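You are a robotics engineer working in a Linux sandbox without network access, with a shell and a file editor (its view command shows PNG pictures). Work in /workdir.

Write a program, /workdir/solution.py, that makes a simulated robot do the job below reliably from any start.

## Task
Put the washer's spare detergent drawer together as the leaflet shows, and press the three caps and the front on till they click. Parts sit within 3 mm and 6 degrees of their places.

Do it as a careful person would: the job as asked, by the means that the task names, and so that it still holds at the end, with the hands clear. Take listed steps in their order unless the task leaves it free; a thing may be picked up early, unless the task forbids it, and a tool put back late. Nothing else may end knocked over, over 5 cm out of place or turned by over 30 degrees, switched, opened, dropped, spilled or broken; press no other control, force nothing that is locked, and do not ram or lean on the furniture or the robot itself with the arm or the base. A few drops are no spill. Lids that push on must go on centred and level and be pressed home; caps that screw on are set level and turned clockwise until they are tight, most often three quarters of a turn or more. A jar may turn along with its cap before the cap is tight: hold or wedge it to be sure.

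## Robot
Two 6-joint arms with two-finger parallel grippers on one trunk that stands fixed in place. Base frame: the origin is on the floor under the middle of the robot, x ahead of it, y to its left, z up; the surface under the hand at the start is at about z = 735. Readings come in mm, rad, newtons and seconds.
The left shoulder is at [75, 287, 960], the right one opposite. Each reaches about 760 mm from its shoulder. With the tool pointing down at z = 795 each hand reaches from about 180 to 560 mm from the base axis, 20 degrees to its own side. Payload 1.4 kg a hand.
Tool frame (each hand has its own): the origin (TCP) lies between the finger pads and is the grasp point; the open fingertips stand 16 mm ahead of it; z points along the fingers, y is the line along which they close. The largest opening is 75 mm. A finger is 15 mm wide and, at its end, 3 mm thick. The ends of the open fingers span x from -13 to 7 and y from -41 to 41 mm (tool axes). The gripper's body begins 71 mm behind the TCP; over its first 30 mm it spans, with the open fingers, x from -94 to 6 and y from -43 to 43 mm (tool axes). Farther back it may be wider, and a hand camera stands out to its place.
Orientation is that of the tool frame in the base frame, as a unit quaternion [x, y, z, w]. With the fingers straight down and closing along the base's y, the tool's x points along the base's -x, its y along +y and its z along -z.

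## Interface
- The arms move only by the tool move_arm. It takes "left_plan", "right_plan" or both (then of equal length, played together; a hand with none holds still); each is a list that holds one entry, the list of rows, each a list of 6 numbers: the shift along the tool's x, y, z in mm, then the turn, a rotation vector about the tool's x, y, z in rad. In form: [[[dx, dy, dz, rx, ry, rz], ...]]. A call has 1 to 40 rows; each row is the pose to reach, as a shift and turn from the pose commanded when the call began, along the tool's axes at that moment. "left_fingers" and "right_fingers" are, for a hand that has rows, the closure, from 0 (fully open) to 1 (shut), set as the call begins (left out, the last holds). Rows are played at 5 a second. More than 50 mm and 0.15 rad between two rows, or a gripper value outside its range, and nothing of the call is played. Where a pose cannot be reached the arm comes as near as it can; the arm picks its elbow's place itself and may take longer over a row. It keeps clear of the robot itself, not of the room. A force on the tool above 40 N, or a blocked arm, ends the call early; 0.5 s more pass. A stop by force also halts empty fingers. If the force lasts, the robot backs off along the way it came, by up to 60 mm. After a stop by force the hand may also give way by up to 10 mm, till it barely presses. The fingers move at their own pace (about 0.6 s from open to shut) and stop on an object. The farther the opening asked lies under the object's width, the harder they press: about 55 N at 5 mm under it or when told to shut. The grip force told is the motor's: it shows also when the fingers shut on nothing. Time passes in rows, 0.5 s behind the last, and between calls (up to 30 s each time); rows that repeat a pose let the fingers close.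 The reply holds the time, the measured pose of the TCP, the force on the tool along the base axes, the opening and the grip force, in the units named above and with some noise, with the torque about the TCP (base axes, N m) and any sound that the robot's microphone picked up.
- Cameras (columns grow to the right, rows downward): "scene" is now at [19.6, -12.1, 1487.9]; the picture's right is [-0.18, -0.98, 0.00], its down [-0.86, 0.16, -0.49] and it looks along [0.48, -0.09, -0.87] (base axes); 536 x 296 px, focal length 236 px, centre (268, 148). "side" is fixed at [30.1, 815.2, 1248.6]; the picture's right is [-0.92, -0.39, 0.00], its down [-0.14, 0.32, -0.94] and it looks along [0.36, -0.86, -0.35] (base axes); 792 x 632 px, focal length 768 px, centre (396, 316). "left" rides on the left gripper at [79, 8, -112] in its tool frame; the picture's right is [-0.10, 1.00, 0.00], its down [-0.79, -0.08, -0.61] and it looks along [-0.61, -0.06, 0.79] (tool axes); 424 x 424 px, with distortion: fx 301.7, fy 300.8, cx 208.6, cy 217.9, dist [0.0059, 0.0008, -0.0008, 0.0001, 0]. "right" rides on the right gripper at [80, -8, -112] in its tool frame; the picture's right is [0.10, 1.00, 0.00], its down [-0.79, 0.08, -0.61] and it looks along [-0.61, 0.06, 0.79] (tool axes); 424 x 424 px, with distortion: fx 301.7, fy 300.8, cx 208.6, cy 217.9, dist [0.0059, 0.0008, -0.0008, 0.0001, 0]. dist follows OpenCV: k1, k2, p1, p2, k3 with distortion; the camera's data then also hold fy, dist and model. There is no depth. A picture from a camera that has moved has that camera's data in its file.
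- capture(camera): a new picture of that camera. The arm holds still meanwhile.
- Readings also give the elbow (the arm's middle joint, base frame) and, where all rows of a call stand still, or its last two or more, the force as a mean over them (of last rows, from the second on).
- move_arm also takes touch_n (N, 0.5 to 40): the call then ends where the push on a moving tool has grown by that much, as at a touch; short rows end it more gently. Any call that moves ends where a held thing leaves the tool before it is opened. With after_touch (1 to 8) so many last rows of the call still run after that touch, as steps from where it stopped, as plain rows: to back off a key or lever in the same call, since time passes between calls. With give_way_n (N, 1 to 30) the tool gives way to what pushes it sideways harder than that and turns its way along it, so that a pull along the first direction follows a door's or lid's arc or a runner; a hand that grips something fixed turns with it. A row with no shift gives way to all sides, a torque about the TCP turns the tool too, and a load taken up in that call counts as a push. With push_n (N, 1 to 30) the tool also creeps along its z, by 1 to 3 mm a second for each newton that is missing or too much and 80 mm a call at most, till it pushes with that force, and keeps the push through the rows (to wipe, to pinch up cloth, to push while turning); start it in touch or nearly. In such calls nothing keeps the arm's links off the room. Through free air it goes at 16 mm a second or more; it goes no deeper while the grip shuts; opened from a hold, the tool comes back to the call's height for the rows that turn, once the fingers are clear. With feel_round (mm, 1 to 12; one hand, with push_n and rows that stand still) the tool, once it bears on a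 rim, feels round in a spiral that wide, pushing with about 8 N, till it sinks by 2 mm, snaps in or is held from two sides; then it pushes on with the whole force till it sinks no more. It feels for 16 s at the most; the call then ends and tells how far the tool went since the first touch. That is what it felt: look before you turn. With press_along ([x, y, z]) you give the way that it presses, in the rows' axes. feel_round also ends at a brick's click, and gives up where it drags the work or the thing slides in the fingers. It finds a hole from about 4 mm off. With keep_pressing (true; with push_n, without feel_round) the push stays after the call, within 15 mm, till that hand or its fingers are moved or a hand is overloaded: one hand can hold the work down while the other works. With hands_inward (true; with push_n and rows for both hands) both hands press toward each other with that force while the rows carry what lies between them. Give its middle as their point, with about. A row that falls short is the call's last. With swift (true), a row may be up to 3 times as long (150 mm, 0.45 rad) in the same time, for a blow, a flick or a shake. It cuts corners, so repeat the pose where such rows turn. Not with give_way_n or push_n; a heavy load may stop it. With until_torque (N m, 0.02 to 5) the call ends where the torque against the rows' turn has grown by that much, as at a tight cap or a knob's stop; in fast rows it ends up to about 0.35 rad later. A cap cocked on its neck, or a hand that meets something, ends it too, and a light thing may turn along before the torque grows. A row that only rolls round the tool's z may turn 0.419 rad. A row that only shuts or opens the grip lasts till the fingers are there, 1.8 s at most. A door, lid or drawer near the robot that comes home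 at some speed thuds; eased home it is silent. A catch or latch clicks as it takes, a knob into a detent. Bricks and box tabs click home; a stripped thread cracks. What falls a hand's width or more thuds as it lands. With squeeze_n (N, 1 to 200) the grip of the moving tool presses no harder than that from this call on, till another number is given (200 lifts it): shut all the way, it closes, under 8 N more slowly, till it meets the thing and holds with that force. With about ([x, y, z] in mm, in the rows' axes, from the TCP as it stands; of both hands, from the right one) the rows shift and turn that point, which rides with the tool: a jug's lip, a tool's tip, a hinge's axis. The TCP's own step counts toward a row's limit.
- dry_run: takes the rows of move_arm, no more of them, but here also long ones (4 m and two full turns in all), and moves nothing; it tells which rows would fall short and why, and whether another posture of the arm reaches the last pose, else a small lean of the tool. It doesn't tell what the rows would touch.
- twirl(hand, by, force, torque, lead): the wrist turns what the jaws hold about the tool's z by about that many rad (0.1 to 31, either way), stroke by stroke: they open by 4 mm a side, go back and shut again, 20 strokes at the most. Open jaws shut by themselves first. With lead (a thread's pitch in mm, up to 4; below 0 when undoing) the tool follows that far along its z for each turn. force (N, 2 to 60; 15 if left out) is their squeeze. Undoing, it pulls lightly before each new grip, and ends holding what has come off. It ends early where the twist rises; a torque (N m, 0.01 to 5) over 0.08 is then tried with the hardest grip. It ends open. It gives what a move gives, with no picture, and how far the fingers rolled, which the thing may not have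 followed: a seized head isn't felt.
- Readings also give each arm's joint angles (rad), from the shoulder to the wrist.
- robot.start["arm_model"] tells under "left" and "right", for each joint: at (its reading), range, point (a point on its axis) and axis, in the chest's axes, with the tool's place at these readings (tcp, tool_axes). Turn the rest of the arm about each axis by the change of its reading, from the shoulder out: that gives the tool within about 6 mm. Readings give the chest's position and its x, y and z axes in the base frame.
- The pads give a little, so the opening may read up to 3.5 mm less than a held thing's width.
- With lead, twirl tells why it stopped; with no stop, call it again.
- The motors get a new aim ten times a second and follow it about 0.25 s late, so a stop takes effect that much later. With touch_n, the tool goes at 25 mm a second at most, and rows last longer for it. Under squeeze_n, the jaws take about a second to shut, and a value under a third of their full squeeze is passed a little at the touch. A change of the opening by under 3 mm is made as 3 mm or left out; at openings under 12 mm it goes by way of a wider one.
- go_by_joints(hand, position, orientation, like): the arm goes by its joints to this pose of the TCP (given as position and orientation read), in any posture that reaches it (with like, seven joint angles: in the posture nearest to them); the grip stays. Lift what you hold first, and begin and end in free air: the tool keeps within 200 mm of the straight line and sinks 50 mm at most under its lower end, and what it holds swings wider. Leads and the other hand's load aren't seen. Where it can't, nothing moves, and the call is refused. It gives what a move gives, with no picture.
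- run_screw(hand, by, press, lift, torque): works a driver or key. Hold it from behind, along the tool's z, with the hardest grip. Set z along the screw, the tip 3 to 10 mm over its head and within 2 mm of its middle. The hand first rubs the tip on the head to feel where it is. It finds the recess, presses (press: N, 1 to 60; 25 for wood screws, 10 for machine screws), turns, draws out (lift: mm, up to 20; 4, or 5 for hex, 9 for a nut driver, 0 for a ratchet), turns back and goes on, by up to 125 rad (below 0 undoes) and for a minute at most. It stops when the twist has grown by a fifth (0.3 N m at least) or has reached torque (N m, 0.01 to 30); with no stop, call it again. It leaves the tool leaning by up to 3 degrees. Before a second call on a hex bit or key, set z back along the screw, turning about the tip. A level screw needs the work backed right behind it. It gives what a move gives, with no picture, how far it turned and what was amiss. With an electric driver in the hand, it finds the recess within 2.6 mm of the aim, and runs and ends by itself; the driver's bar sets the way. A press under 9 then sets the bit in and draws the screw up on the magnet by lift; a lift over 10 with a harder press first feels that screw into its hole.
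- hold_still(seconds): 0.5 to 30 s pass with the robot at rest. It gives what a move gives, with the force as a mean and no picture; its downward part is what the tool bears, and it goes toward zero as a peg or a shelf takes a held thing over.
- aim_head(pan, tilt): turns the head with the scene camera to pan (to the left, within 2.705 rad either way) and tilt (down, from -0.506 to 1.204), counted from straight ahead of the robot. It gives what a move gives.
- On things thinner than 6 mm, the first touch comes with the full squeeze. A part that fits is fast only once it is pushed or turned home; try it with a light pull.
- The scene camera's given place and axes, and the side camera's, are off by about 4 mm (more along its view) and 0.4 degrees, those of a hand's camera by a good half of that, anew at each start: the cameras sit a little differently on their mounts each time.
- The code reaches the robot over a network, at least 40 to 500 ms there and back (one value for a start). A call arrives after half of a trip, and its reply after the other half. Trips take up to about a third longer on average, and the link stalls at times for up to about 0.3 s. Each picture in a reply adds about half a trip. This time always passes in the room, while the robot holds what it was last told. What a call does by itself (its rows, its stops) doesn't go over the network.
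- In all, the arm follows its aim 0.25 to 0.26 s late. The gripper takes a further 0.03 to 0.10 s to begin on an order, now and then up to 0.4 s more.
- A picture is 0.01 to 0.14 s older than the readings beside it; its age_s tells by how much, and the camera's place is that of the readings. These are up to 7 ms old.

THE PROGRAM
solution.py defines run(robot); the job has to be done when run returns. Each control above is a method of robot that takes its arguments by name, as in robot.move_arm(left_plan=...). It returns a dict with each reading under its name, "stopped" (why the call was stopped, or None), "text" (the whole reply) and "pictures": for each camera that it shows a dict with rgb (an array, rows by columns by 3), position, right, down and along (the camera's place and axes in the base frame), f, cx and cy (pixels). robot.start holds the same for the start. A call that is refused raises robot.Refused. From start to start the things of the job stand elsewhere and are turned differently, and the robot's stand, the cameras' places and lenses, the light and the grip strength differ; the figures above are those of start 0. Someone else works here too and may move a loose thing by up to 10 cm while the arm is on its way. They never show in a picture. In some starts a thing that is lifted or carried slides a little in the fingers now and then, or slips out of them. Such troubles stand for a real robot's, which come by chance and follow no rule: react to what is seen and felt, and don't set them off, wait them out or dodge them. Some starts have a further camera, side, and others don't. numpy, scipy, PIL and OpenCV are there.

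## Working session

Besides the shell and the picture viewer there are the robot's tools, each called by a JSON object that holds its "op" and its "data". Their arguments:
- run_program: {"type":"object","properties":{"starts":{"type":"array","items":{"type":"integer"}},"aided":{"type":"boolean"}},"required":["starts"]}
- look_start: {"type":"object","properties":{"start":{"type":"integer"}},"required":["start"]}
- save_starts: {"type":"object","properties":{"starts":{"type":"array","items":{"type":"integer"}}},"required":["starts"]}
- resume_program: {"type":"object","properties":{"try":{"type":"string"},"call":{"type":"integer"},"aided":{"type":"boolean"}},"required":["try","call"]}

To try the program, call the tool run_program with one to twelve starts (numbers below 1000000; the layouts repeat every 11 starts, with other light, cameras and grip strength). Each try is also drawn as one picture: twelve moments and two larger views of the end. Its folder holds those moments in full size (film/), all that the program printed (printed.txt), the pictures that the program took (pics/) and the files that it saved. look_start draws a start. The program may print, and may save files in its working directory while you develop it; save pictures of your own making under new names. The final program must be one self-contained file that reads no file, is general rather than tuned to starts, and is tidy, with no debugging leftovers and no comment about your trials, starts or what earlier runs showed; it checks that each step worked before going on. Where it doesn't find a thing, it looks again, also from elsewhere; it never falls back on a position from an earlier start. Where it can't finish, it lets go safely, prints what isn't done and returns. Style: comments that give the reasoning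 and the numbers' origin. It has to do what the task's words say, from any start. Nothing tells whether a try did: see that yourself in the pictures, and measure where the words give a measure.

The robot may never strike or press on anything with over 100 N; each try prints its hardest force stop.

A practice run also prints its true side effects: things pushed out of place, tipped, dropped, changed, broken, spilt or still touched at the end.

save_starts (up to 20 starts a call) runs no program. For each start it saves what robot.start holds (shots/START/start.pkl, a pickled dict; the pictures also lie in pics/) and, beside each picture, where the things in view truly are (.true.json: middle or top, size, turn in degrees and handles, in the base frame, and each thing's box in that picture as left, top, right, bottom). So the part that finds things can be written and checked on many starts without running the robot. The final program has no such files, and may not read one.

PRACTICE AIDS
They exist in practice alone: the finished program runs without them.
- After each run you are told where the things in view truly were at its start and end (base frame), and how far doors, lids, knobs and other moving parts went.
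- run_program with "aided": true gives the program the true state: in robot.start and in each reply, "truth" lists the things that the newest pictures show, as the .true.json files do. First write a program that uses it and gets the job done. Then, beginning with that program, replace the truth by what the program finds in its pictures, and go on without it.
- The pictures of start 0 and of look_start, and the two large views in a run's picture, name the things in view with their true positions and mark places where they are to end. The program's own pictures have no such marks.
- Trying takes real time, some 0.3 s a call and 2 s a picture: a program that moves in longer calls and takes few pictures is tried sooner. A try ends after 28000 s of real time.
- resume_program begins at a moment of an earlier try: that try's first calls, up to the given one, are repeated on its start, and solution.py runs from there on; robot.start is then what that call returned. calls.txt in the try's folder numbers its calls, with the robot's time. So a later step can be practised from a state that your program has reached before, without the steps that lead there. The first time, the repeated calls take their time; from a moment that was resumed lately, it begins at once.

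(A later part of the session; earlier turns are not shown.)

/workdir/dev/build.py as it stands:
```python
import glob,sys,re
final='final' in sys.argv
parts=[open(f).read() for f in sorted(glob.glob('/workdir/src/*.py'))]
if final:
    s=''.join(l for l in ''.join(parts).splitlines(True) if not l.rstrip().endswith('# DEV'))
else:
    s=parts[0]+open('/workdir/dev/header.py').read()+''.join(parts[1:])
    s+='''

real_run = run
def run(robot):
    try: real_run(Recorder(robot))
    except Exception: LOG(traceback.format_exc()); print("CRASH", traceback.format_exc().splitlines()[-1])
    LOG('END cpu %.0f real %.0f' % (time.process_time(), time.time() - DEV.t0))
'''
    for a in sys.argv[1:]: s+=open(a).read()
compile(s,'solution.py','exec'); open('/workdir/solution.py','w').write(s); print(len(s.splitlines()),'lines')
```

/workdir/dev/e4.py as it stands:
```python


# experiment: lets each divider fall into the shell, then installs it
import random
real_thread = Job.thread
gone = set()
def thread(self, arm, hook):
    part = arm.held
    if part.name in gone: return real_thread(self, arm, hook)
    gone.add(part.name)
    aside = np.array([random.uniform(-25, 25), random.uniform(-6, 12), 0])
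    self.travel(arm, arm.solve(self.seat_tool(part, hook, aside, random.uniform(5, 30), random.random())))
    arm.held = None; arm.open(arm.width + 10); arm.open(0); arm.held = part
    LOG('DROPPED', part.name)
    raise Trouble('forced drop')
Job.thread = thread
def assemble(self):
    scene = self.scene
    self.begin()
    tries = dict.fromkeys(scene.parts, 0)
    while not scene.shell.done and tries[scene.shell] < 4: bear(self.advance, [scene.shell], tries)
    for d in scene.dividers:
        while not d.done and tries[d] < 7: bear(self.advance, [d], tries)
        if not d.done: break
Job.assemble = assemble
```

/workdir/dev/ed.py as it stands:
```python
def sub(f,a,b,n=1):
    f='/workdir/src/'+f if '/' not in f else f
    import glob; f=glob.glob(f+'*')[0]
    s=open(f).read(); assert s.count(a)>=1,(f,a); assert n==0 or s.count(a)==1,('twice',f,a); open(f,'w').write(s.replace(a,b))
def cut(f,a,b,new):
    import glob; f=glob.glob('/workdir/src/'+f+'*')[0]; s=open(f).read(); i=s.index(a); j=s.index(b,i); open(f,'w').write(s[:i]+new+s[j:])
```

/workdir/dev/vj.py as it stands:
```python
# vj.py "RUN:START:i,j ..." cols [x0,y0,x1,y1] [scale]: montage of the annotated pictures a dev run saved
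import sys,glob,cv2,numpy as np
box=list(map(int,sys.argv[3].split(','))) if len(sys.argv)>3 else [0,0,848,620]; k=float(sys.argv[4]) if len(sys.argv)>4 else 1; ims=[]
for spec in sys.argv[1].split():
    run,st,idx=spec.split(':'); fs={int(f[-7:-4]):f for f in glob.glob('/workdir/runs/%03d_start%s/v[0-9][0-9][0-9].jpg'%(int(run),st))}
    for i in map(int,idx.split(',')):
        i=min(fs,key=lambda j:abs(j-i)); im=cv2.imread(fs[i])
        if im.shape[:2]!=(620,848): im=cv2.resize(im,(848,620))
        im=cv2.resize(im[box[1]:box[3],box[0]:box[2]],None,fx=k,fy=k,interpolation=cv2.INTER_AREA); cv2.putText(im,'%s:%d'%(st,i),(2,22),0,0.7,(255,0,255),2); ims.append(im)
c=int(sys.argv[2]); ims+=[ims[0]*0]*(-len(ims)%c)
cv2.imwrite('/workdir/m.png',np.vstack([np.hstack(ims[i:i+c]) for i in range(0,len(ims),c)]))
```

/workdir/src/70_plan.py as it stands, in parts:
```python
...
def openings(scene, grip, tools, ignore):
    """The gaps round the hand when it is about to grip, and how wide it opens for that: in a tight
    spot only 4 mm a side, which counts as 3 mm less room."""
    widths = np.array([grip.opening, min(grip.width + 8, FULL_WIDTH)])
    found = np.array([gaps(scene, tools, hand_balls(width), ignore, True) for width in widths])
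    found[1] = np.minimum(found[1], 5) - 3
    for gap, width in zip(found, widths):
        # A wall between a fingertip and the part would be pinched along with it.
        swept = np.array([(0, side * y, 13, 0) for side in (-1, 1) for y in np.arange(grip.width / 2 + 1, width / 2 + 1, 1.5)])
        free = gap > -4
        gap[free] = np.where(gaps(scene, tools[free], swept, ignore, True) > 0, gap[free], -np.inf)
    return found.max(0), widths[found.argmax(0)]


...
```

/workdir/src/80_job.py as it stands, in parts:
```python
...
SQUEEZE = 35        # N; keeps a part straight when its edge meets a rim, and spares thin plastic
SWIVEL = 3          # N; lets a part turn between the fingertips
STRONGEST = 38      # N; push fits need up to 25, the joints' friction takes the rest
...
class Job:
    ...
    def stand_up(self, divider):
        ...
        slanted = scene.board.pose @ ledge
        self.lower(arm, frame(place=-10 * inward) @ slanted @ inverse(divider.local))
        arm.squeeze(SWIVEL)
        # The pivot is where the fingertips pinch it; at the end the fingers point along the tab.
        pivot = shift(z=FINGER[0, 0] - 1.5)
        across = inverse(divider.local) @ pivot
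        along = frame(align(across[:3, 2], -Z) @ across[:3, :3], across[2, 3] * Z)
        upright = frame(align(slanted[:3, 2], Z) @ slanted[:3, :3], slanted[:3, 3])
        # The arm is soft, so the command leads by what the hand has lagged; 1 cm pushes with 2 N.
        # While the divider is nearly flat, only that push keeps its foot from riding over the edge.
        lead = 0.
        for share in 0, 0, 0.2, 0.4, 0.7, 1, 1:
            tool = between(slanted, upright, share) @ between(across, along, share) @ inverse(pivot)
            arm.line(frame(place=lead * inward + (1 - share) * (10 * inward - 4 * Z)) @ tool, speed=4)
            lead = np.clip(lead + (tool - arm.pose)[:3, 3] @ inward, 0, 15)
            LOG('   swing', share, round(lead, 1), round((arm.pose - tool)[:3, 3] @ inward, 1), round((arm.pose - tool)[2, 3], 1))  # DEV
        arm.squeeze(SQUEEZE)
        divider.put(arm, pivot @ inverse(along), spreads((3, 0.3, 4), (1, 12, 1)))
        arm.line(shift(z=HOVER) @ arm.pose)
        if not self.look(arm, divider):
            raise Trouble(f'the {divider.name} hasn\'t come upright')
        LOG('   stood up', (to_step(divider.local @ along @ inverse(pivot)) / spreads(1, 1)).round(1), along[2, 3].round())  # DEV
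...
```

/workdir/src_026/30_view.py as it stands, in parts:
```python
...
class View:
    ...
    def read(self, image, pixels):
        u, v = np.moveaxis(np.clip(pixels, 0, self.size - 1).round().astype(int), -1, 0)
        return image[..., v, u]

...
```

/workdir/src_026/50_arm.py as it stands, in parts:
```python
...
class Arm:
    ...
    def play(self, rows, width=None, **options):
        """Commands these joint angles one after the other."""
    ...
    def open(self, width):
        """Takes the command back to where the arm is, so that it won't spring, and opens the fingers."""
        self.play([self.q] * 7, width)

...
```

```bash
cd /workdir/dev && python3 - <<'E'
from ed import *
sub('70',"""    spot only 4 mm a side, which counts as 3 mm less room.\"\"\"""","""    spot only 4 mm a side. That counts as 3 mm less room, but as only 1 for a flat divider, since
    the shell's channel leaves no other way to its tab.\"\"\"""")
sub('70',"np.minimum(found[1], 5) - 3","np.minimum(found[1], 5) - (1 if grip.sink else 3)")
sub('80',"""        # The arm is soft, so the command leads by what the hand has lagged; 1 cm pushes with 2 N.
        # While the divider is nearly flat, only that push keeps its foot from riding over the edge.
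""","""        # The arm is soft, so the command leads by what the hand has lagged. While the divider is nearly
        # flat, only a push keeps its foot from riding over the edge: 2 cm, less 7 mm of friction, give 3 N.
""")
sub('80',"(10 * inward - 4 * Z)","(20 * inward - 4 * Z)")
sub('80',"SWIVEL = 3  ","SWIVEL = 2  ")
E
cd .. && python3 dev/build.py dev/e4.py
```

```text
2388 lines
```

{"op": "run_program", "data": {"starts": [22,23,24,25,26,27], "aided": true}}

```text
start 22: the program ran to its end; ended at 1128 s after 320 calls; force stops 0; side effects: none; picture: runs/028_start22/film.png
truly, at the start (base frame, mm): detergent drawer shell middle [445.0, -33.0, 762.0], turned -81.0 degrees; divider middle [454.0, -320.0, 772.0], turned -81.0 degrees; divider middle [463.0, -380.0, 772.0], turned -81.0 degrees; green insert middle [433.0, 139.0, 767.0], turned -148.0 degrees; yellow insert middle [373.0, 229.0, 767.0], turned -90.0 degrees; blue insert middle [556.0, 261.0, 766.0], turned 158.0 degrees; green siphon cap middle [533.0, -504.0, 745.0], turned -20.0 degrees; yellow siphon cap middle [542.0, -306.0, 765.0], turned -81.0 degrees; blue siphon cap middle [459.0, 267.0, 765.0], turned -81.0 degrees; drawer front middle [511.0, -208.0, 761.0], turned -79.0 degrees; small orange t-shirt middle [501.0, 518.0, 766.0], its own corners (two of the hem, then the upper outer ends) [[469.0, 507.0, 744.0], [495.0, 500.0, 736.0], [559.0, 432.0, 736.0], [474.0, 618.0, 737.0]], the middle of its top edge [545.0, 535.0, 737.0], 21% lying open; small folded t-shirt middle [308.0, 777.0, 766.0], turned -89.0 degrees; small folded t-shirt middle [307.0, 780.0, 745.0], turned -91.0 degrees
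truly, at the end (base frame, mm): detergent drawer shell middle [474.0, 62.0, 790.0], turned -59.0 degrees; divider middle [423.0, 89.0, 816.0], turned -59.0 degrees; divider middle [474.0, 1.0, 771.0], turned -10.0 degrees; green insert middle [439.0, 164.0, 767.0], turned -149.0 degrees; yellow insert middle [375.0, 233.0, 767.0], turned -90.0 degrees; blue insert middle [559.0, 267.0, 766.0], turned 159.0 degrees; green siphon cap middle [533.0, -504.0, 745.0], turned -20.0 degrees; yellow siphon cap middle [550.0, -301.0, 765.0], turned -81.0 degrees; blue siphon cap middle [461.0, 272.0, 765.0], turned -81.0 degrees; drawer front middle [517.0, -203.0, 761.0], turned -65.0 degrees; small folded t-shirt middle [308.0, 777.0, 766.0], turned -89.0 degrees; small folded t-shirt middle [307.0, 780.0, 745.0], turned -91.0 degrees
forced drop
the part isn't rightly between the fingers
the first divider hasn't come upright
forced drop
the part isn't rightly between the fingers
the left arm halted: stopped in row 10 (left hand): the held thing left the tool; the commanded pose is now the measured one
the part isn't rightly between the fingers
the part isn't rightly between the fingers
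Not done: green insert, yellow insert, blue insert, front, green cap, yellow cap, blue cap, second divider

start 23: the program ran to its end; ended at 605 s after 169 calls; force stops 0; side effects: none; picture: runs/028_start23/film.png
truly, at the start (base frame, mm): detergent drawer shell middle [515.0, -128.0, 762.0], turned -90.0 degrees; divider middle [480.0, -413.0, 772.0], turned -90.0 degrees; divider middle [480.0, -473.0, 772.0], turned -90.0 degrees; green insert middle [371.0, -233.0, 758.0], turned 152.0 degrees; yellow insert middle [562.0, 63.0, 767.0], turned -32.0 degrees; blue insert middle [659.0, 74.0, 767.0], turned 2.0 degrees; green siphon cap middle [585.0, -564.0, 745.0], turned -2.0 degrees; yellow siphon cap middle [570.0, -413.0, 765.0], turned -90.0 degrees; blue siphon cap middle [559.0, 168.0, 755.0], turned 62.0 degrees; drawer front middle [513.0, -350.0, 761.0], turned -82.0 degrees; small orange t-shirt middle [551.0, 418.0, 766.0], its own corners (two of the hem, then the upper outer ends) [[519.0, 407.0, 744.0], [545.0, 400.0, 736.0], [609.0, 332.0, 736.0], [524.0, 518.0, 737.0]], the middle of its top edge [595.0, 435.0, 737.0], 21% lying open; small folded t-shirt middle [358.0, 677.0, 766.0], turned -89.0 degrees; small folded t-shirt middle [357.0, 680.0, 745.0], turned -91.0 degrees
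truly, at the end (base frame, mm): detergent drawer shell middle [316.0, -4.0, 753.0], turned -85.0 degrees; divider middle [282.0, 49.0, 767.0], turned -85.0 degrees; divider middle [284.0, 15.0, 745.0], turned 9.0 degrees; green insert middle [371.0, -233.0, 758.0], turned 152.0 degrees; yellow insert middle [562.0, 63.0, 767.0], turned -32.0 degrees; blue insert middle [659.0, 74.0, 767.0], turned 2.0 degrees; green siphon cap middle [585.0, -564.0, 745.0], turned -2.0 degrees; yellow siphon cap middle [570.0, -413.0, 765.0], turned -90.0 degrees; blue siphon cap middle [560.0, 168.0, 755.0], turned 15.0 degrees; drawer front middle [513.0, -350.0, 761.0], turned -71.0 degrees; small folded t-shirt middle [358.0, 677.0, 766.0], turned -89.0 degrees; small folded t-shirt middle [357.0, 680.0, 745.0], turned -91.0 degrees
forced drop
forced drop
Not done: green insert, yellow insert, blue insert, front, green cap, yellow cap, blue cap, second divider

start 24: the program ran to its end; ended at 1200 s after 363 calls; force stops 0; side effects: none; picture: runs/028_start24/film.png
truly, at the start (base frame, mm): detergent drawer shell middle [442.0, 236.0, 762.0], turned -12.0 degrees; divider middle [477.0, -36.0, 772.0], turned -90.0 degrees; divider middle [477.0, -96.0, 772.0], turned -90.0 degrees; green insert middle [485.0, 441.0, 767.0], turned 19.0 degrees; yellow insert middle [433.0, 593.0, 767.0], turned -122.0 degrees; blue insert middle [667.0, 374.0, 765.0], turned -19.0 degrees; green siphon cap middle [552.0, -201.0, 745.0], turned -65.0 degrees; yellow siphon cap middle [567.0, -35.0, 765.0], turned -90.0 degrees; blue siphon cap middle [568.0, 545.0, 765.0], turned -90.0 degrees; drawer front middle [514.0, 39.0, 761.0], turned -128.0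 degrees; washer drawer parts board middle [540.0, 240.0, 745.0], turned -90.0 degrees
truly, at the end (base frame, mm): detergent drawer shell middle [314.0, -4.0, 753.0], turned 94.0 degrees; divider middle [348.0, -57.0, 767.0], turned 94.0 degrees; divider middle [342.0, 28.0, 767.0], turned -86.0 degrees; green insert middle [485.0, 441.0, 767.0], turned 19.0 degrees; yellow insert middle [433.0, 593.0, 767.0], turned -122.0 degrees; blue insert middle [667.0, 374.0, 765.0], turned -18.0 degrees; green siphon cap middle [552.0, -201.0, 745.0], turned -65.0 degrees; yellow siphon cap middle [567.0, -35.0, 765.0], turned -90.0 degrees; blue siphon cap middle [568.0, 545.0, 765.0], turned -90.0 degrees; drawer front middle [514.0, 39.0, 761.0], turned -104.0 degrees
forced drop
forced drop
the second divider is not to be seen
Not done: green insert, yellow insert, blue insert, front, green cap, yellow cap, blue cap

start 25: the program ran to its end; ended at 708 s after 202 calls; force stops 0; side effects: none; picture: runs/028_start25/film.png
truly, at the start (base frame, mm): detergent drawer shell middle [453.0, -54.0, 762.0], turned -86.0 degrees; divider middle [437.0, -341.0, 772.0], turned -86.0 degrees; divider middle [441.0, -400.0, 772.0], turned -86.0 degrees; green insert middle [591.0, 0.0, 767.0], turned 137.0 degrees; yellow insert middle [433.0, 187.0, 767.0], turned 9.0 degrees; blue insert middle [582.0, 206.0, 767.0], turned -144.0 degrees; green siphon cap middle [541.0, -433.0, 755.0], turned -177.0 degrees; yellow siphon cap middle [527.0, -335.0, 765.0], turned -86.0 degrees; blue siphon cap middle [494.0, 244.0, 765.0], turned -86.0 degrees; drawer front middle [467.0, -263.0, 770.0], turned -86.0 degrees; small orange t-shirt middle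 [501.0, 518.0, 766.0], its own corners (two of the hem, then the upper outer ends) [[469.0, 507.0, 744.0], [495.0, 500.0, 736.0], [559.0, 432.0, 736.0], [474.0, 618.0, 737.0]], the middle of its top edge [545.0, 535.0, 737.0], 21% lying open; small folded t-shirt middle [308.0, 777.0, 766.0], turned -89.0 degrees; small folded t-shirt middle [307.0, 780.0, 745.0], turned -91.0 degrees
truly, at the end (base frame, mm): detergent drawer shell middle [277.0, -37.0, 753.0], turned 94.0 degrees; divider middle [315.0, -105.0, 776.0], turned -85.0 degrees; divider middle [441.0, -400.0, 772.0], turned -86.0 degrees; green insert middle [319.0, 356.0, 758.0], turned -120.0 degrees; yellow insert middle [433.0, 187.0, 767.0], turned 9.0 degrees; blue insert middle [582.0, 206.0, 767.0], turned -144.0 degrees; green siphon cap middle [541.0, -430.0, 755.0], turned 112.0 degrees; yellow siphon cap middle [527.0, -335.0, 765.0], turned -86.0 degrees; blue siphon cap middle [494.0, 244.0, 765.0], turned -86.0 degrees; drawer front middle [467.0, -263.0, 770.0], turned -86.0 degrees; small folded t-shirt middle [308.0, 777.0, 766.0], turned -89.0 degrees; small folded t-shirt middle [307.0, 780.0, 745.0], turned -91.0 degrees
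forced drop
the part isn't rightly between the fingers
the part isn't rightly between the fingers
Not done: green insert, yellow insert, blue insert, front, green cap, yellow cap, blue cap, first divider, second divider

start 26: the program ran to its end; ended at 515 s after 182 calls; force stops 0; side effects: none; picture: runs/028_start26/film.png
truly, at the start (base frame, mm): detergent drawer shell middle [456.0, -11.0, 762.0], turned -91.0 degrees; divider middle [415.0, -295.0, 772.0], turned -91.0 degrees; divider middle [414.0, -355.0, 772.0], turned -91.0 degrees; green insert middle [381.0, 210.0, 767.0], turned -14.0 degrees; yellow insert middle [454.0, 390.0, 763.0], turned -106.0 degrees; blue insert middle [600.0, -93.0, 767.0], turned 73.0 degrees; green siphon cap middle [486.0, -369.0, 755.0], turned 89.0 degrees; yellow siphon cap middle [505.0, -297.0, 765.0], turned -91.0 degrees; blue siphon cap middle [523.0, 283.0, 765.0], turned -91.0 degrees; drawer front middle [452.0, -221.0, 770.0], turned -91.0 degrees; washer drawer parts board middle [486.0, -21.0, 745.0], turned -91.0 degrees
truly, at the end (base frame, mm): detergent drawer shell middle [278.0, -20.0, 753.0], turned 95.0 degrees; divider middle [312.0, -71.0, 767.0], turned -85.0 degrees; divider middle [305.0, 13.0, 767.0], turned -85.0 degrees; green insert middle [381.0, 210.0, 767.0], turned -14.0 degrees; yellow insert middle [454.0, 390.0, 763.0], turned -106.0 degrees; blue insert middle [600.0, -93.0, 767.0], turned 73.0 degrees; green siphon cap middle [484.0, -369.0, 755.0], turned 160.0 degrees; yellow siphon cap middle [505.0, -297.0, 765.0], turned -91.0 degrees; blue siphon cap middle [523.0, 283.0, 765.0], turned -91.0 degrees; drawer front middle [452.0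, -221.0, 770.0], turned -91.0 degrees; small folded t-shirt middle [308.0, 827.0, 766.0], turned -89.0 degrees; small folded t-shirt middle [307.0, 830.0, 745.0], turned -91.0 degrees
forced drop
forced drop
Not done: green insert, yellow insert, blue insert, front, green cap, yellow cap, blue cap

start 27: the program ran to its end; ended at 1358 s after 482 calls; force stops 0; side effects: none; picture: runs/028_start27/film.png
truly, at the start (base frame, mm): detergent drawer shell middle [434.0, 243.0, 762.0], turned -37.0 degrees; divider middle [478.0, -25.0, 772.0], turned -90.0 degrees; divider middle [478.0, -85.0, 772.0], turned -90.0 degrees; green insert middle [671.0, 260.0, 765.0], turned -74.0 degrees; yellow insert middle [398.0, 622.0, 763.0], turned -59.0 degrees; blue insert middle [524.0, 441.0, 767.0], turned 125.0 degrees; green siphon cap middle [568.0, -85.0, 765.0], turned -90.0 degrees; yellow siphon cap middle [568.0, -25.0, 765.0], turned -90.0 degrees; blue siphon cap middle [572.0, 533.0, 755.0], turned -170.0 degrees; drawer front middle [509.0, 53.0, 761.0], turned -94.0 degrees; washer drawer parts board middle [543.0, 250.0, 745.0], turned -90.0 degrees
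truly, at the end (base frame, mm): detergent drawer shell middle [313.0, -14.0, 753.0], turned 91.0 degrees; divider middle [344.0, -68.0, 767.0], turned 91.0 degrees; divider middle [342.0, 17.0, 767.0], turned 91.0 degrees; green insert middle [672.0, 260.0, 765.0], turned -74.0 degrees; yellow insert middle [398.0, 622.0, 763.0], turned -59.0 degrees; blue insert middle [524.0, 441.0, 767.0], turned 125.0 degrees; green siphon cap middle [568.0, -85.0, 765.0], turned -90.0 degrees; yellow siphon cap middle [568.0, -25.0, 765.0], turned -90.0 degrees; blue siphon cap middle [572.0, 536.0, 755.0], turned 120.0 degrees; drawer front middle [512.0, 53.0, 761.0], turned -58.0 degrees
forced drop
the part isn't rightly between the fingers
the left arm halted: stopped in row 17 (left hand): the held thing left the tool; the commanded pose is now the measured one
the first divider hasn't come upright
forced drop
Not done: green insert, yellow insert, blue insert, front, green cap, yellow cap, blue cap
```

```bash
cd /workdir && cp final_026.py solution.py; cd dev; python3 sw.py 28; cd ..; for s in 22 23 24 25 26 27; do echo "== $s"; grep -E "DROPPED|BLOCKED|hop|gripped" runs/028_start$s/log.txt | awk '/hop/{h=$0;next} /gripped/{print substr(h,1,70), substr($0,12);next} {print}' | grep -v "shell\| 2.7 22.0 lean [01] " | cut -c1-130 | head -14; done
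```

```text
28 22 r lean 13 gz 8.7 cam +1 dir   97 gf 6.4 w 29.8 29.8 lag -3 -3 -7 -13 6 5 z -0 -5 -8 -6 -4 -0 FAIL
28 22 r lean 14 gz 3.3 cam -1 dir    9 gf 6.4 w 29.5 29.6 lag 1 -1 -2 -2 -6 4 z 1 -2 -0 1 1 2 OK -1.4
28 24 r lean 0 gz 3.7 cam +1 dir   84 gf 5.8 w 29.6 29.6 lag -0 0 -1 -2 2 2 z 0 -3 -2 0 5 5 OK 2.2
28 24 l lean 2 gz 2.4 cam -1 dir    1 gf 5.2 w 29.6 29.8 lag 5 1 0 -4 -7 6 z 6 0 -1 -2 0 2 OK -2.9
28 26 r lean 2 gz 6. cam -1 dir   84 gf 6.2 w 29.6 29.6 lag 4 10 7 5 -2 -0 z 0 2 -0 2 1 2 OK -13.1
28 27 l lean 11 gz 6.2 cam -1 dir   34 gf 5.5 w 29.7 29.7 lag -1 -7 z 19 11 LOST
28 27 r lean 0 gz 1.1 cam +1 dir   94 gf 4.8 w 29.7 29.7 lag 20 20 16 9 4 3 z -2 -8 -6 -5 -3 -4 FAIL
28 27 r lean 1 gz 1. cam +1 dir   87 gf 5.5 w 29.7 29.7 lag 0 -2 -1 -1 4 4 z 2 -3 0 3 6 6 OK 3.5
28 27 l lean 2 gz 0.3 cam -1 dir    1 gf 6.0 w 29.7 29.7 lag 4 -1 -1 -3 -7 4 z 2 -2 -1 -1 0 2 OK -5.3
== 22
 51  149 DROPPED first divider
 63  216   hop first divider right 104.5 31.7 49.7 lean 53 last False   gripped 0.0 31.7 [ 1.   4.  -1.2 -1.   0.6 -0.3]
 82  270   hop first divider right 20.8 29.4 47.4 lean 13 last True [   gripped 29.1 29.4 [ 3.5 -1.   8.7  0.2  0.5 -0.1]
129  402   hop first divider right 20.0 29.4 47.4 lean 14 last True [   gripped 29.1 29.4 [ 1.4 -0.4  3.3  0.   0.1  0.1]
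197  576 DROPPED second divider
209  642   hop second divider right 90.6 31.7 49.7 lean 51 last False   gripped 0.0 31.7 [-0.3 -2.9  1.8  0.5  1.   0.9]
223  689   hop second divider left 43.5 29.4 47.4 lean 16 last False [  gripped 29.2 29.4 [-3.  -2.8  8.4  0.5  0.1  0.2]
256  832   hop second divider right 44.4 29.4 47.4 lean 22 last True [  gripped 0.0 29.4 [ -3.5   2.2 -14.6  -0.3  -0.4   0.6]
256  832   hop second divider right 44.4 29.4 47.4 lean 22 last True [ OCKED the second divider can't be gripped
292  999   hop second divider right 24.5 31.7 49.7 lean 33 last True [  gripped 0.0 31.7 [ 1.4 -8.6  2.3  1.1  0.2 -0.1]
292  999   hop second divider right 24.5 31.7 49.7 lean 33 last True [ OCKED the second divider can't be gripped
292  999   hop second divider right 24.5 31.7 49.7 lean 33 last True [ OCKED the second divider can't be gripped
== 23
 49  142 DROPPED first divider
129  381 DROPPED second divider
== 24
 42  114   hop first divider right 8.9 2.7 22.0 lean 15 last True [348  gripped 2.2 2.7 [-0.3  1.3  0.5 -0.1 -0.2 -0.1]
 58  142 DROPPED first divider
 42  114   hop first divider right 8.9 2.7 22.0 lean 15 last True [348 OCKED the first divider can't be gripped
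 70  206   hop first divider right 7.6 2.7 22.0 lean 10 last True [ 50  gripped 2.2 2.7 [ 0.5 -0.8  0.8 -0.1  0.3  0. ]
 95  270   hop first divider right 46.1 29.4 47.4 lean 8 last False [   gripped 29.0 29.4 [ 1.1  1.7  1.1 -0.5  0.2  0. ]
113  312   hop first divider right 24.0 29.4 47.4 lean 0 last True [ 5  gripped 28.9 29.4 [-0.3 -3.   3.7  0.8 -0.1  0.3]
190  512 DROPPED second divider
270  914   hop second divider left 45.6 56.8 74.8 lean 17 last False [ OCKED the second divider can't be gripped
279  969   hop second divider left 5.3 2.7 22.0 lean 13 last True [377  gripped 2.2 2.7 [ 1.3  0.3 -0.9  0.   0.2  0.2]
307 1050   hop second divider left 17.0 29.4 47.4 lean 2 last True [42  gripped 28.9 29.4 [ 1.5 -0.7  2.4  0.2  0.5 -0.2]
== 25
 55  141 DROPPED first divider
113  445   hop first divider right 63.3 31.7 49.7 lean 45 last False [ OCKED the first divider can't be gripped
120  478   hop green insert left 5.5 56 75 lean 31 last True [320. 360  gripped 55.1 56 [ 2.2  0.4  1.  -0.1  0.3 -0.2]
163  596   hop first divider right 53.1 56.8 74.8 lean 43 last False [  gripped 0.0 56.8 [-4.2  2.9 -3.  -0.1 -0.5 -0.1]
187  664   hop first divider right 67.7 55.9 73.9 lean 52 last False [  gripped 0.0 55.9 [-3.5  0.5  3.3 -0.4  0.6 -0.1]
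== 26
 54  151 DROPPED first divider
 63  192   hop first divider right 46.3 29.4 37.4 lean 2 last True [ 5  gripped 28.9 29.4 [ 1.1  0.7  6.  -0.2  0.1  0.2]
133  383 DROPPED second divider
== 27
 42  120   hop first divider right 8.8 2.7 22.0 lean 15 last True [356  gripped 2.1 2.7 [ 0.8  1.7  0.   0.1 -0.  -0.1]
 56  147 DROPPED first divider
 63  173   hop first divider right 22.4 29.4 47.4 lean 22 last True [   gripped 0.0 29.4 [ 3.   1.6  5.4 -0.4  0.1  0. ]
 83  227   hop first divider left 37.9 29.4 37.4 lean 11 last True [42  gripped 29.1 29.4 [-1.  -1.1  6.2  0.   0.1 -1.1]
144  435   hop first divider right 54.4 31.7 49.7 lean 29 last False [  gripped 30.9 31.7 [ 2.3  0.   6.1 -0.7 -0.3  0.5]
169  503   hop first divider right 22.7 29.4 47.4 lean 0 last True [ 5  gripped 29.1 29.4 [ 3.9  0.8  1.1 -0.2  0.4 -0.3]
218  619   hop first divider right 22.2 29.4 47.4 lean 1 last True [ 5  gripped 29.1 29.4 [-0.3  2.6  1.  -0.4 -0.  -0.1]
364 1014   hop second divider right 8.8 2.7 22.0 lean 15 last True [33  gripped 2.1 2.7 [ 1.9  1.1 -2.   0.2  0.4 -0.1]
380 1044 DROPPED second divider
364 1014   hop second divider right 8.8 2.7 22.0 lean 15 last True [33 OCKED the second divider can't be gripped
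397 1131   hop second divider left 8.9 2.7 22.0 lean 7 last True [354.  gripped 2.4 2.7 [-0.9  0.2  0.3 -0.  -0.  -0.1]
422 1191   hop second divider left 18.6 29.4 47.4 lean 2 last True [42  gripped 28.8 29.4 [-0.8 -0.7  0.3  0.3  0.1 -0.2]
```

```bash
cd /workdir && awk '$1>=129' runs/028_start23/log.txt | cut -c1-140 | head -24; echo; awk '$1>=55 && $1<=112' runs/028_start25/log.txt | grep -v "hunt" | cut -c1-170 | head -24; python3 dev/vj.py "28:23:133,140,150 28:25:59,62,66,70,110 28:22:221,225,227,232" 4 100,0,748,540 0.6
```

```text
129  381 DROPPED second divider
129  381 TROUBLE forced drop
133  389       follow shell 0.71 jump 1.2 0.1
133  389       hunt second divider 0.27 True
133  389       rummage second divider [0.23 0.24 0.23 0.23 0.24 0.23 0.23 0.14 0.14 0.11 0.12 0.11 0.12 0.22 0.03 0.02 0.02 0.02]
135  404       follow shell 0.71 jump 1.3 0.3
135  404       hunt second divider 0.27 True
135  404       rummage second divider [0.18 0.19 0.19 0.19 0.18 0.18 0.18 0.12 0.12 0.11 0.11 0.11 0.12 0.07 0.07 0.08 0.05 0.08]
138  429       follow shell 0.73 jump 1.7 0.6
138  429       hunt second divider 0.3 True
138  429       rummage second divider [0.39 0.4  0.39 0.39 0.39 0.19 0.18 0.17 0.17 0.15 0.14 0.11 0.11 0.39 0.08 0.07 0.08 0.1 ]
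138  429       follow second divider 0.70 jump 5.7 5.6
141  447       follow shell 0.69 jump 2.1 0.0
141  447       follow green insert 0.82 jump 16.1 0.0
141  447       follow yellow insert 0.81 jump 20.6 0.1
141  447       follow blue insert 0.78 jump 10.2 0.1
141  447       follow front 0.75 jump 7.2 0.0
141  447       follow green cap 0.86 jump 48.1 0.5
141  447       follow yellow cap 0.38 jump 53.2 0.2
141  447       follow blue cap 0.65 jump 42.9 0.4
141  447       follow second divider 0.78 jump 8.2 0.0
141  447 PART second divider
141  447 BLOCKED the second divider can't be gripped
143  457       follow shell 0.80 jump 1.3 0.4

 55  141 DROPPED first divider
 55  141 TROUBLE forced drop
 59  148       follow shell 0.66 jump 2.3 0.5
 59  148       rummage first divider [0.21 0.19 0.19 0.22 0.19 0.22 0.21 0.17 0.17 0.14 0.14 0.13 0.12 0.13 0.04 0.03 0.03 0.04]
 61  163       follow shell 0.58 jump 1.5 0.2
 61  163       rummage first divider [0.14 0.15 0.15 0.14 0.14 0.14 0.14 0.1  0.1  0.1  0.1  0.1  0.1  0.1  0.06 0.06 0.08 0.09]
 64  188       follow shell 0.63 jump 3.8 0.4
 64  188       rummage first divider [0.3  0.27 0.29 0.27 0.27 0.23 0.27 0.27 0.23 0.14 0.14 0.01 0.01 0.09 0.09 0.08 0.1 ]
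 67  205       follow shell 0.72 jump 3.5 0.1
 67  205       follow green insert 0.80 jump 10.8 0.2
 67  205       follow yellow insert 0.86 jump 20.6 0.0
 67  205       follow blue insert 0.84 jump 4.8 0.1
 67  205       follow front 0.58 jump 27.2 0.2
 67  205       follow green cap 0.70 jump 16.9 0.2
 67  205       follow yellow cap 0.52 jump 241.3 0.3
 67  205       follow blue cap 0.74 jump 51.1 0.1
 67  205       follow first divider 0.48 jump 16.5 2.1
 69  213       follow shell 0.68 jump 1.0 0.1
 69  213       rummage first divider [0.16 0.15 0.15 0.12 0.15 0.16 0.16 0.13 0.12 0.1  0.09 0.1  0.09 0.   0.04 0.03 0.02 0.03]
 71  226       rummage first divider [0.16 0.15 0.14 0.13 0.16 0.16 0.14 0.13 0.13 0.14 0.15 0.09 0.09 0.05 0.   0.   0.   0.  ]
 73  236       rummage first divider [0.19 0.17 0.17 0.16 0.17 0.19 0.19 0.17 0.17 0.14 0.13 0.11 0.11]
 76  252       follow shell 0.76 jump 3.0 0.4
 76  252       rummage first divider [0.15 0.14 0.15 0.16 0.16 0.11 0.11 0.09 0.09 0.08 0.08 0.05 0.05]
 79  271       rummage first divider [0.1  0.11 0.11 0.1  0.11 0.11 0.11 0.07 0.07 0.07 0.07 0.07 0.07]
```

View /workdir/m.png

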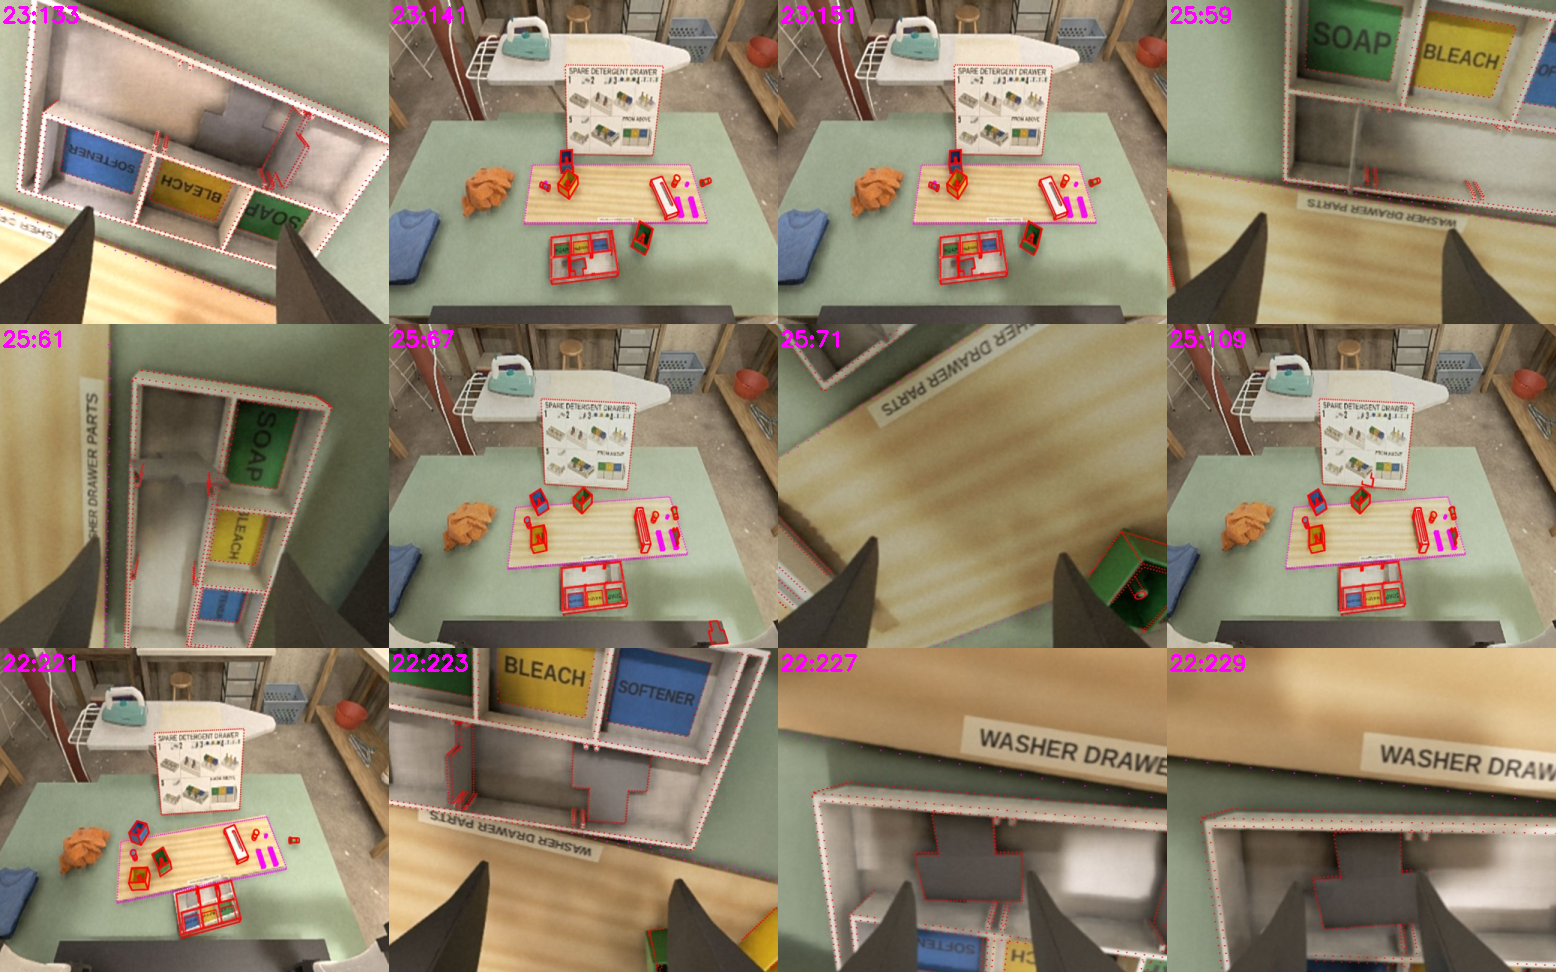

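```bash
cd /workdir && python3 - <<'E'
f='src/10_geom.py'; s=open(f).read()
doc='''"""Puts the spare detergent drawer together in the leaflet's order: two dividers, three inserts,
their three caps, and the front.

The arms' readings are off by millimetres and degrees, while the seats leave under 1 mm of play.
So every part has a solid model that is fitted to the edges in the pictures, and each fit corrects
one joint estimate of the parts' poses and of the arms' and cameras' errors. The head camera finds
the things; a hand's camera guides each grip and each insertion, and checks what came of it.

The shell is first set where both arms reach it. A part that one grip can't take to its seat is set
down and gripped anew, by either arm. Caps and front are pressed till their snap is heard. Whatever
has slipped or been moved is searched for, and the step is tried again.
"""
'''
open(f,'w').write(doc+s)
E
python3 dev/build.py && diff -r src src_026 | head -70
```

```text
2375 lines
diff -r src/10_geom.py src_026/10_geom.py
1,12d0
< """Puts the spare detergent drawer together in the leaflet's order: two dividers, three inserts,
< their three caps, and the front.
< 
< The arms' readings are off by millimetres and degrees, while the seats leave under 1 mm of play.
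< So every part has a solid model that is fitted to the edges in the pictures, and each fit corrects
< one joint estimate of the parts' poses and of the arms' and cameras' errors. The head camera finds
< the things; a hand's camera guides each grip and each insertion, and checks what came of it.
< 
< The shell is first set where both arms reach it. A part that one grip can't take to its seat is set
< down and gripped anew, by either arm. Caps and front are pressed till their snap is heard. Whatever
< has slipped or been moved is searched for, and the step is tried again.
< """
diff -r src/60_things.py src_026/60_things.py
357,361d356
<     def encloses(self, part):
<         """Whether a part's middle lies within the shell's outline."""
<         place = carry(inverse(self.shell.pose), part.centre[None])[0]
<         return part is not self.shell and bool((np.abs(place) < self.shell.shape.half)[:2].all())
< 
diff -r src/70_plan.py src_026/70_plan.py
106,107c106
<     spot only 4 mm a side. That counts as 3 mm less room, but as only 1 for a flat divider, since
<     the shell's channel leaves no other way to its tab."""
---
>     spot only 4 mm a side, which counts as 3 mm less room."""
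110c109
<     found[1] = np.minimum(found[1], 5) - (1 if grip.sink else 3)
---
>     found[1] = np.minimum(found[1], 5) - 3
diff -r src/80_job.py src_026/80_job.py
6c6
< SWIVEL = 2          # N; lets a part turn between the fingertips
---
> SWIVEL = 3          # N; lets a part turn between the fingertips
258c258
<         if other is None or (other is scene.shell and scene.encloses(part)):
---
>         if other is None:
302,303c302,303
<         # The arm is soft, so the command leads by what the hand has lagged. While the divider is nearly
<         # flat, only a push keeps its foot from riding over the edge: 2 cm, less 7 mm of friction, give 3 N.
---
>         # The arm is soft, so the command leads by what the hand has lagged; 1 cm pushes with 2 N.
>         # While the divider is nearly flat, only that push keeps its foot from riding over the edge.
307c307
<             arm.line(frame(place=lead * inward + (1 - share) * (20 * inward - 4 * Z)) @ tool, speed=4)
---
>             arm.line(frame(place=lead * inward + (1 - share) * (10 * inward - 4 * Z)) @ tool, speed=4)
```

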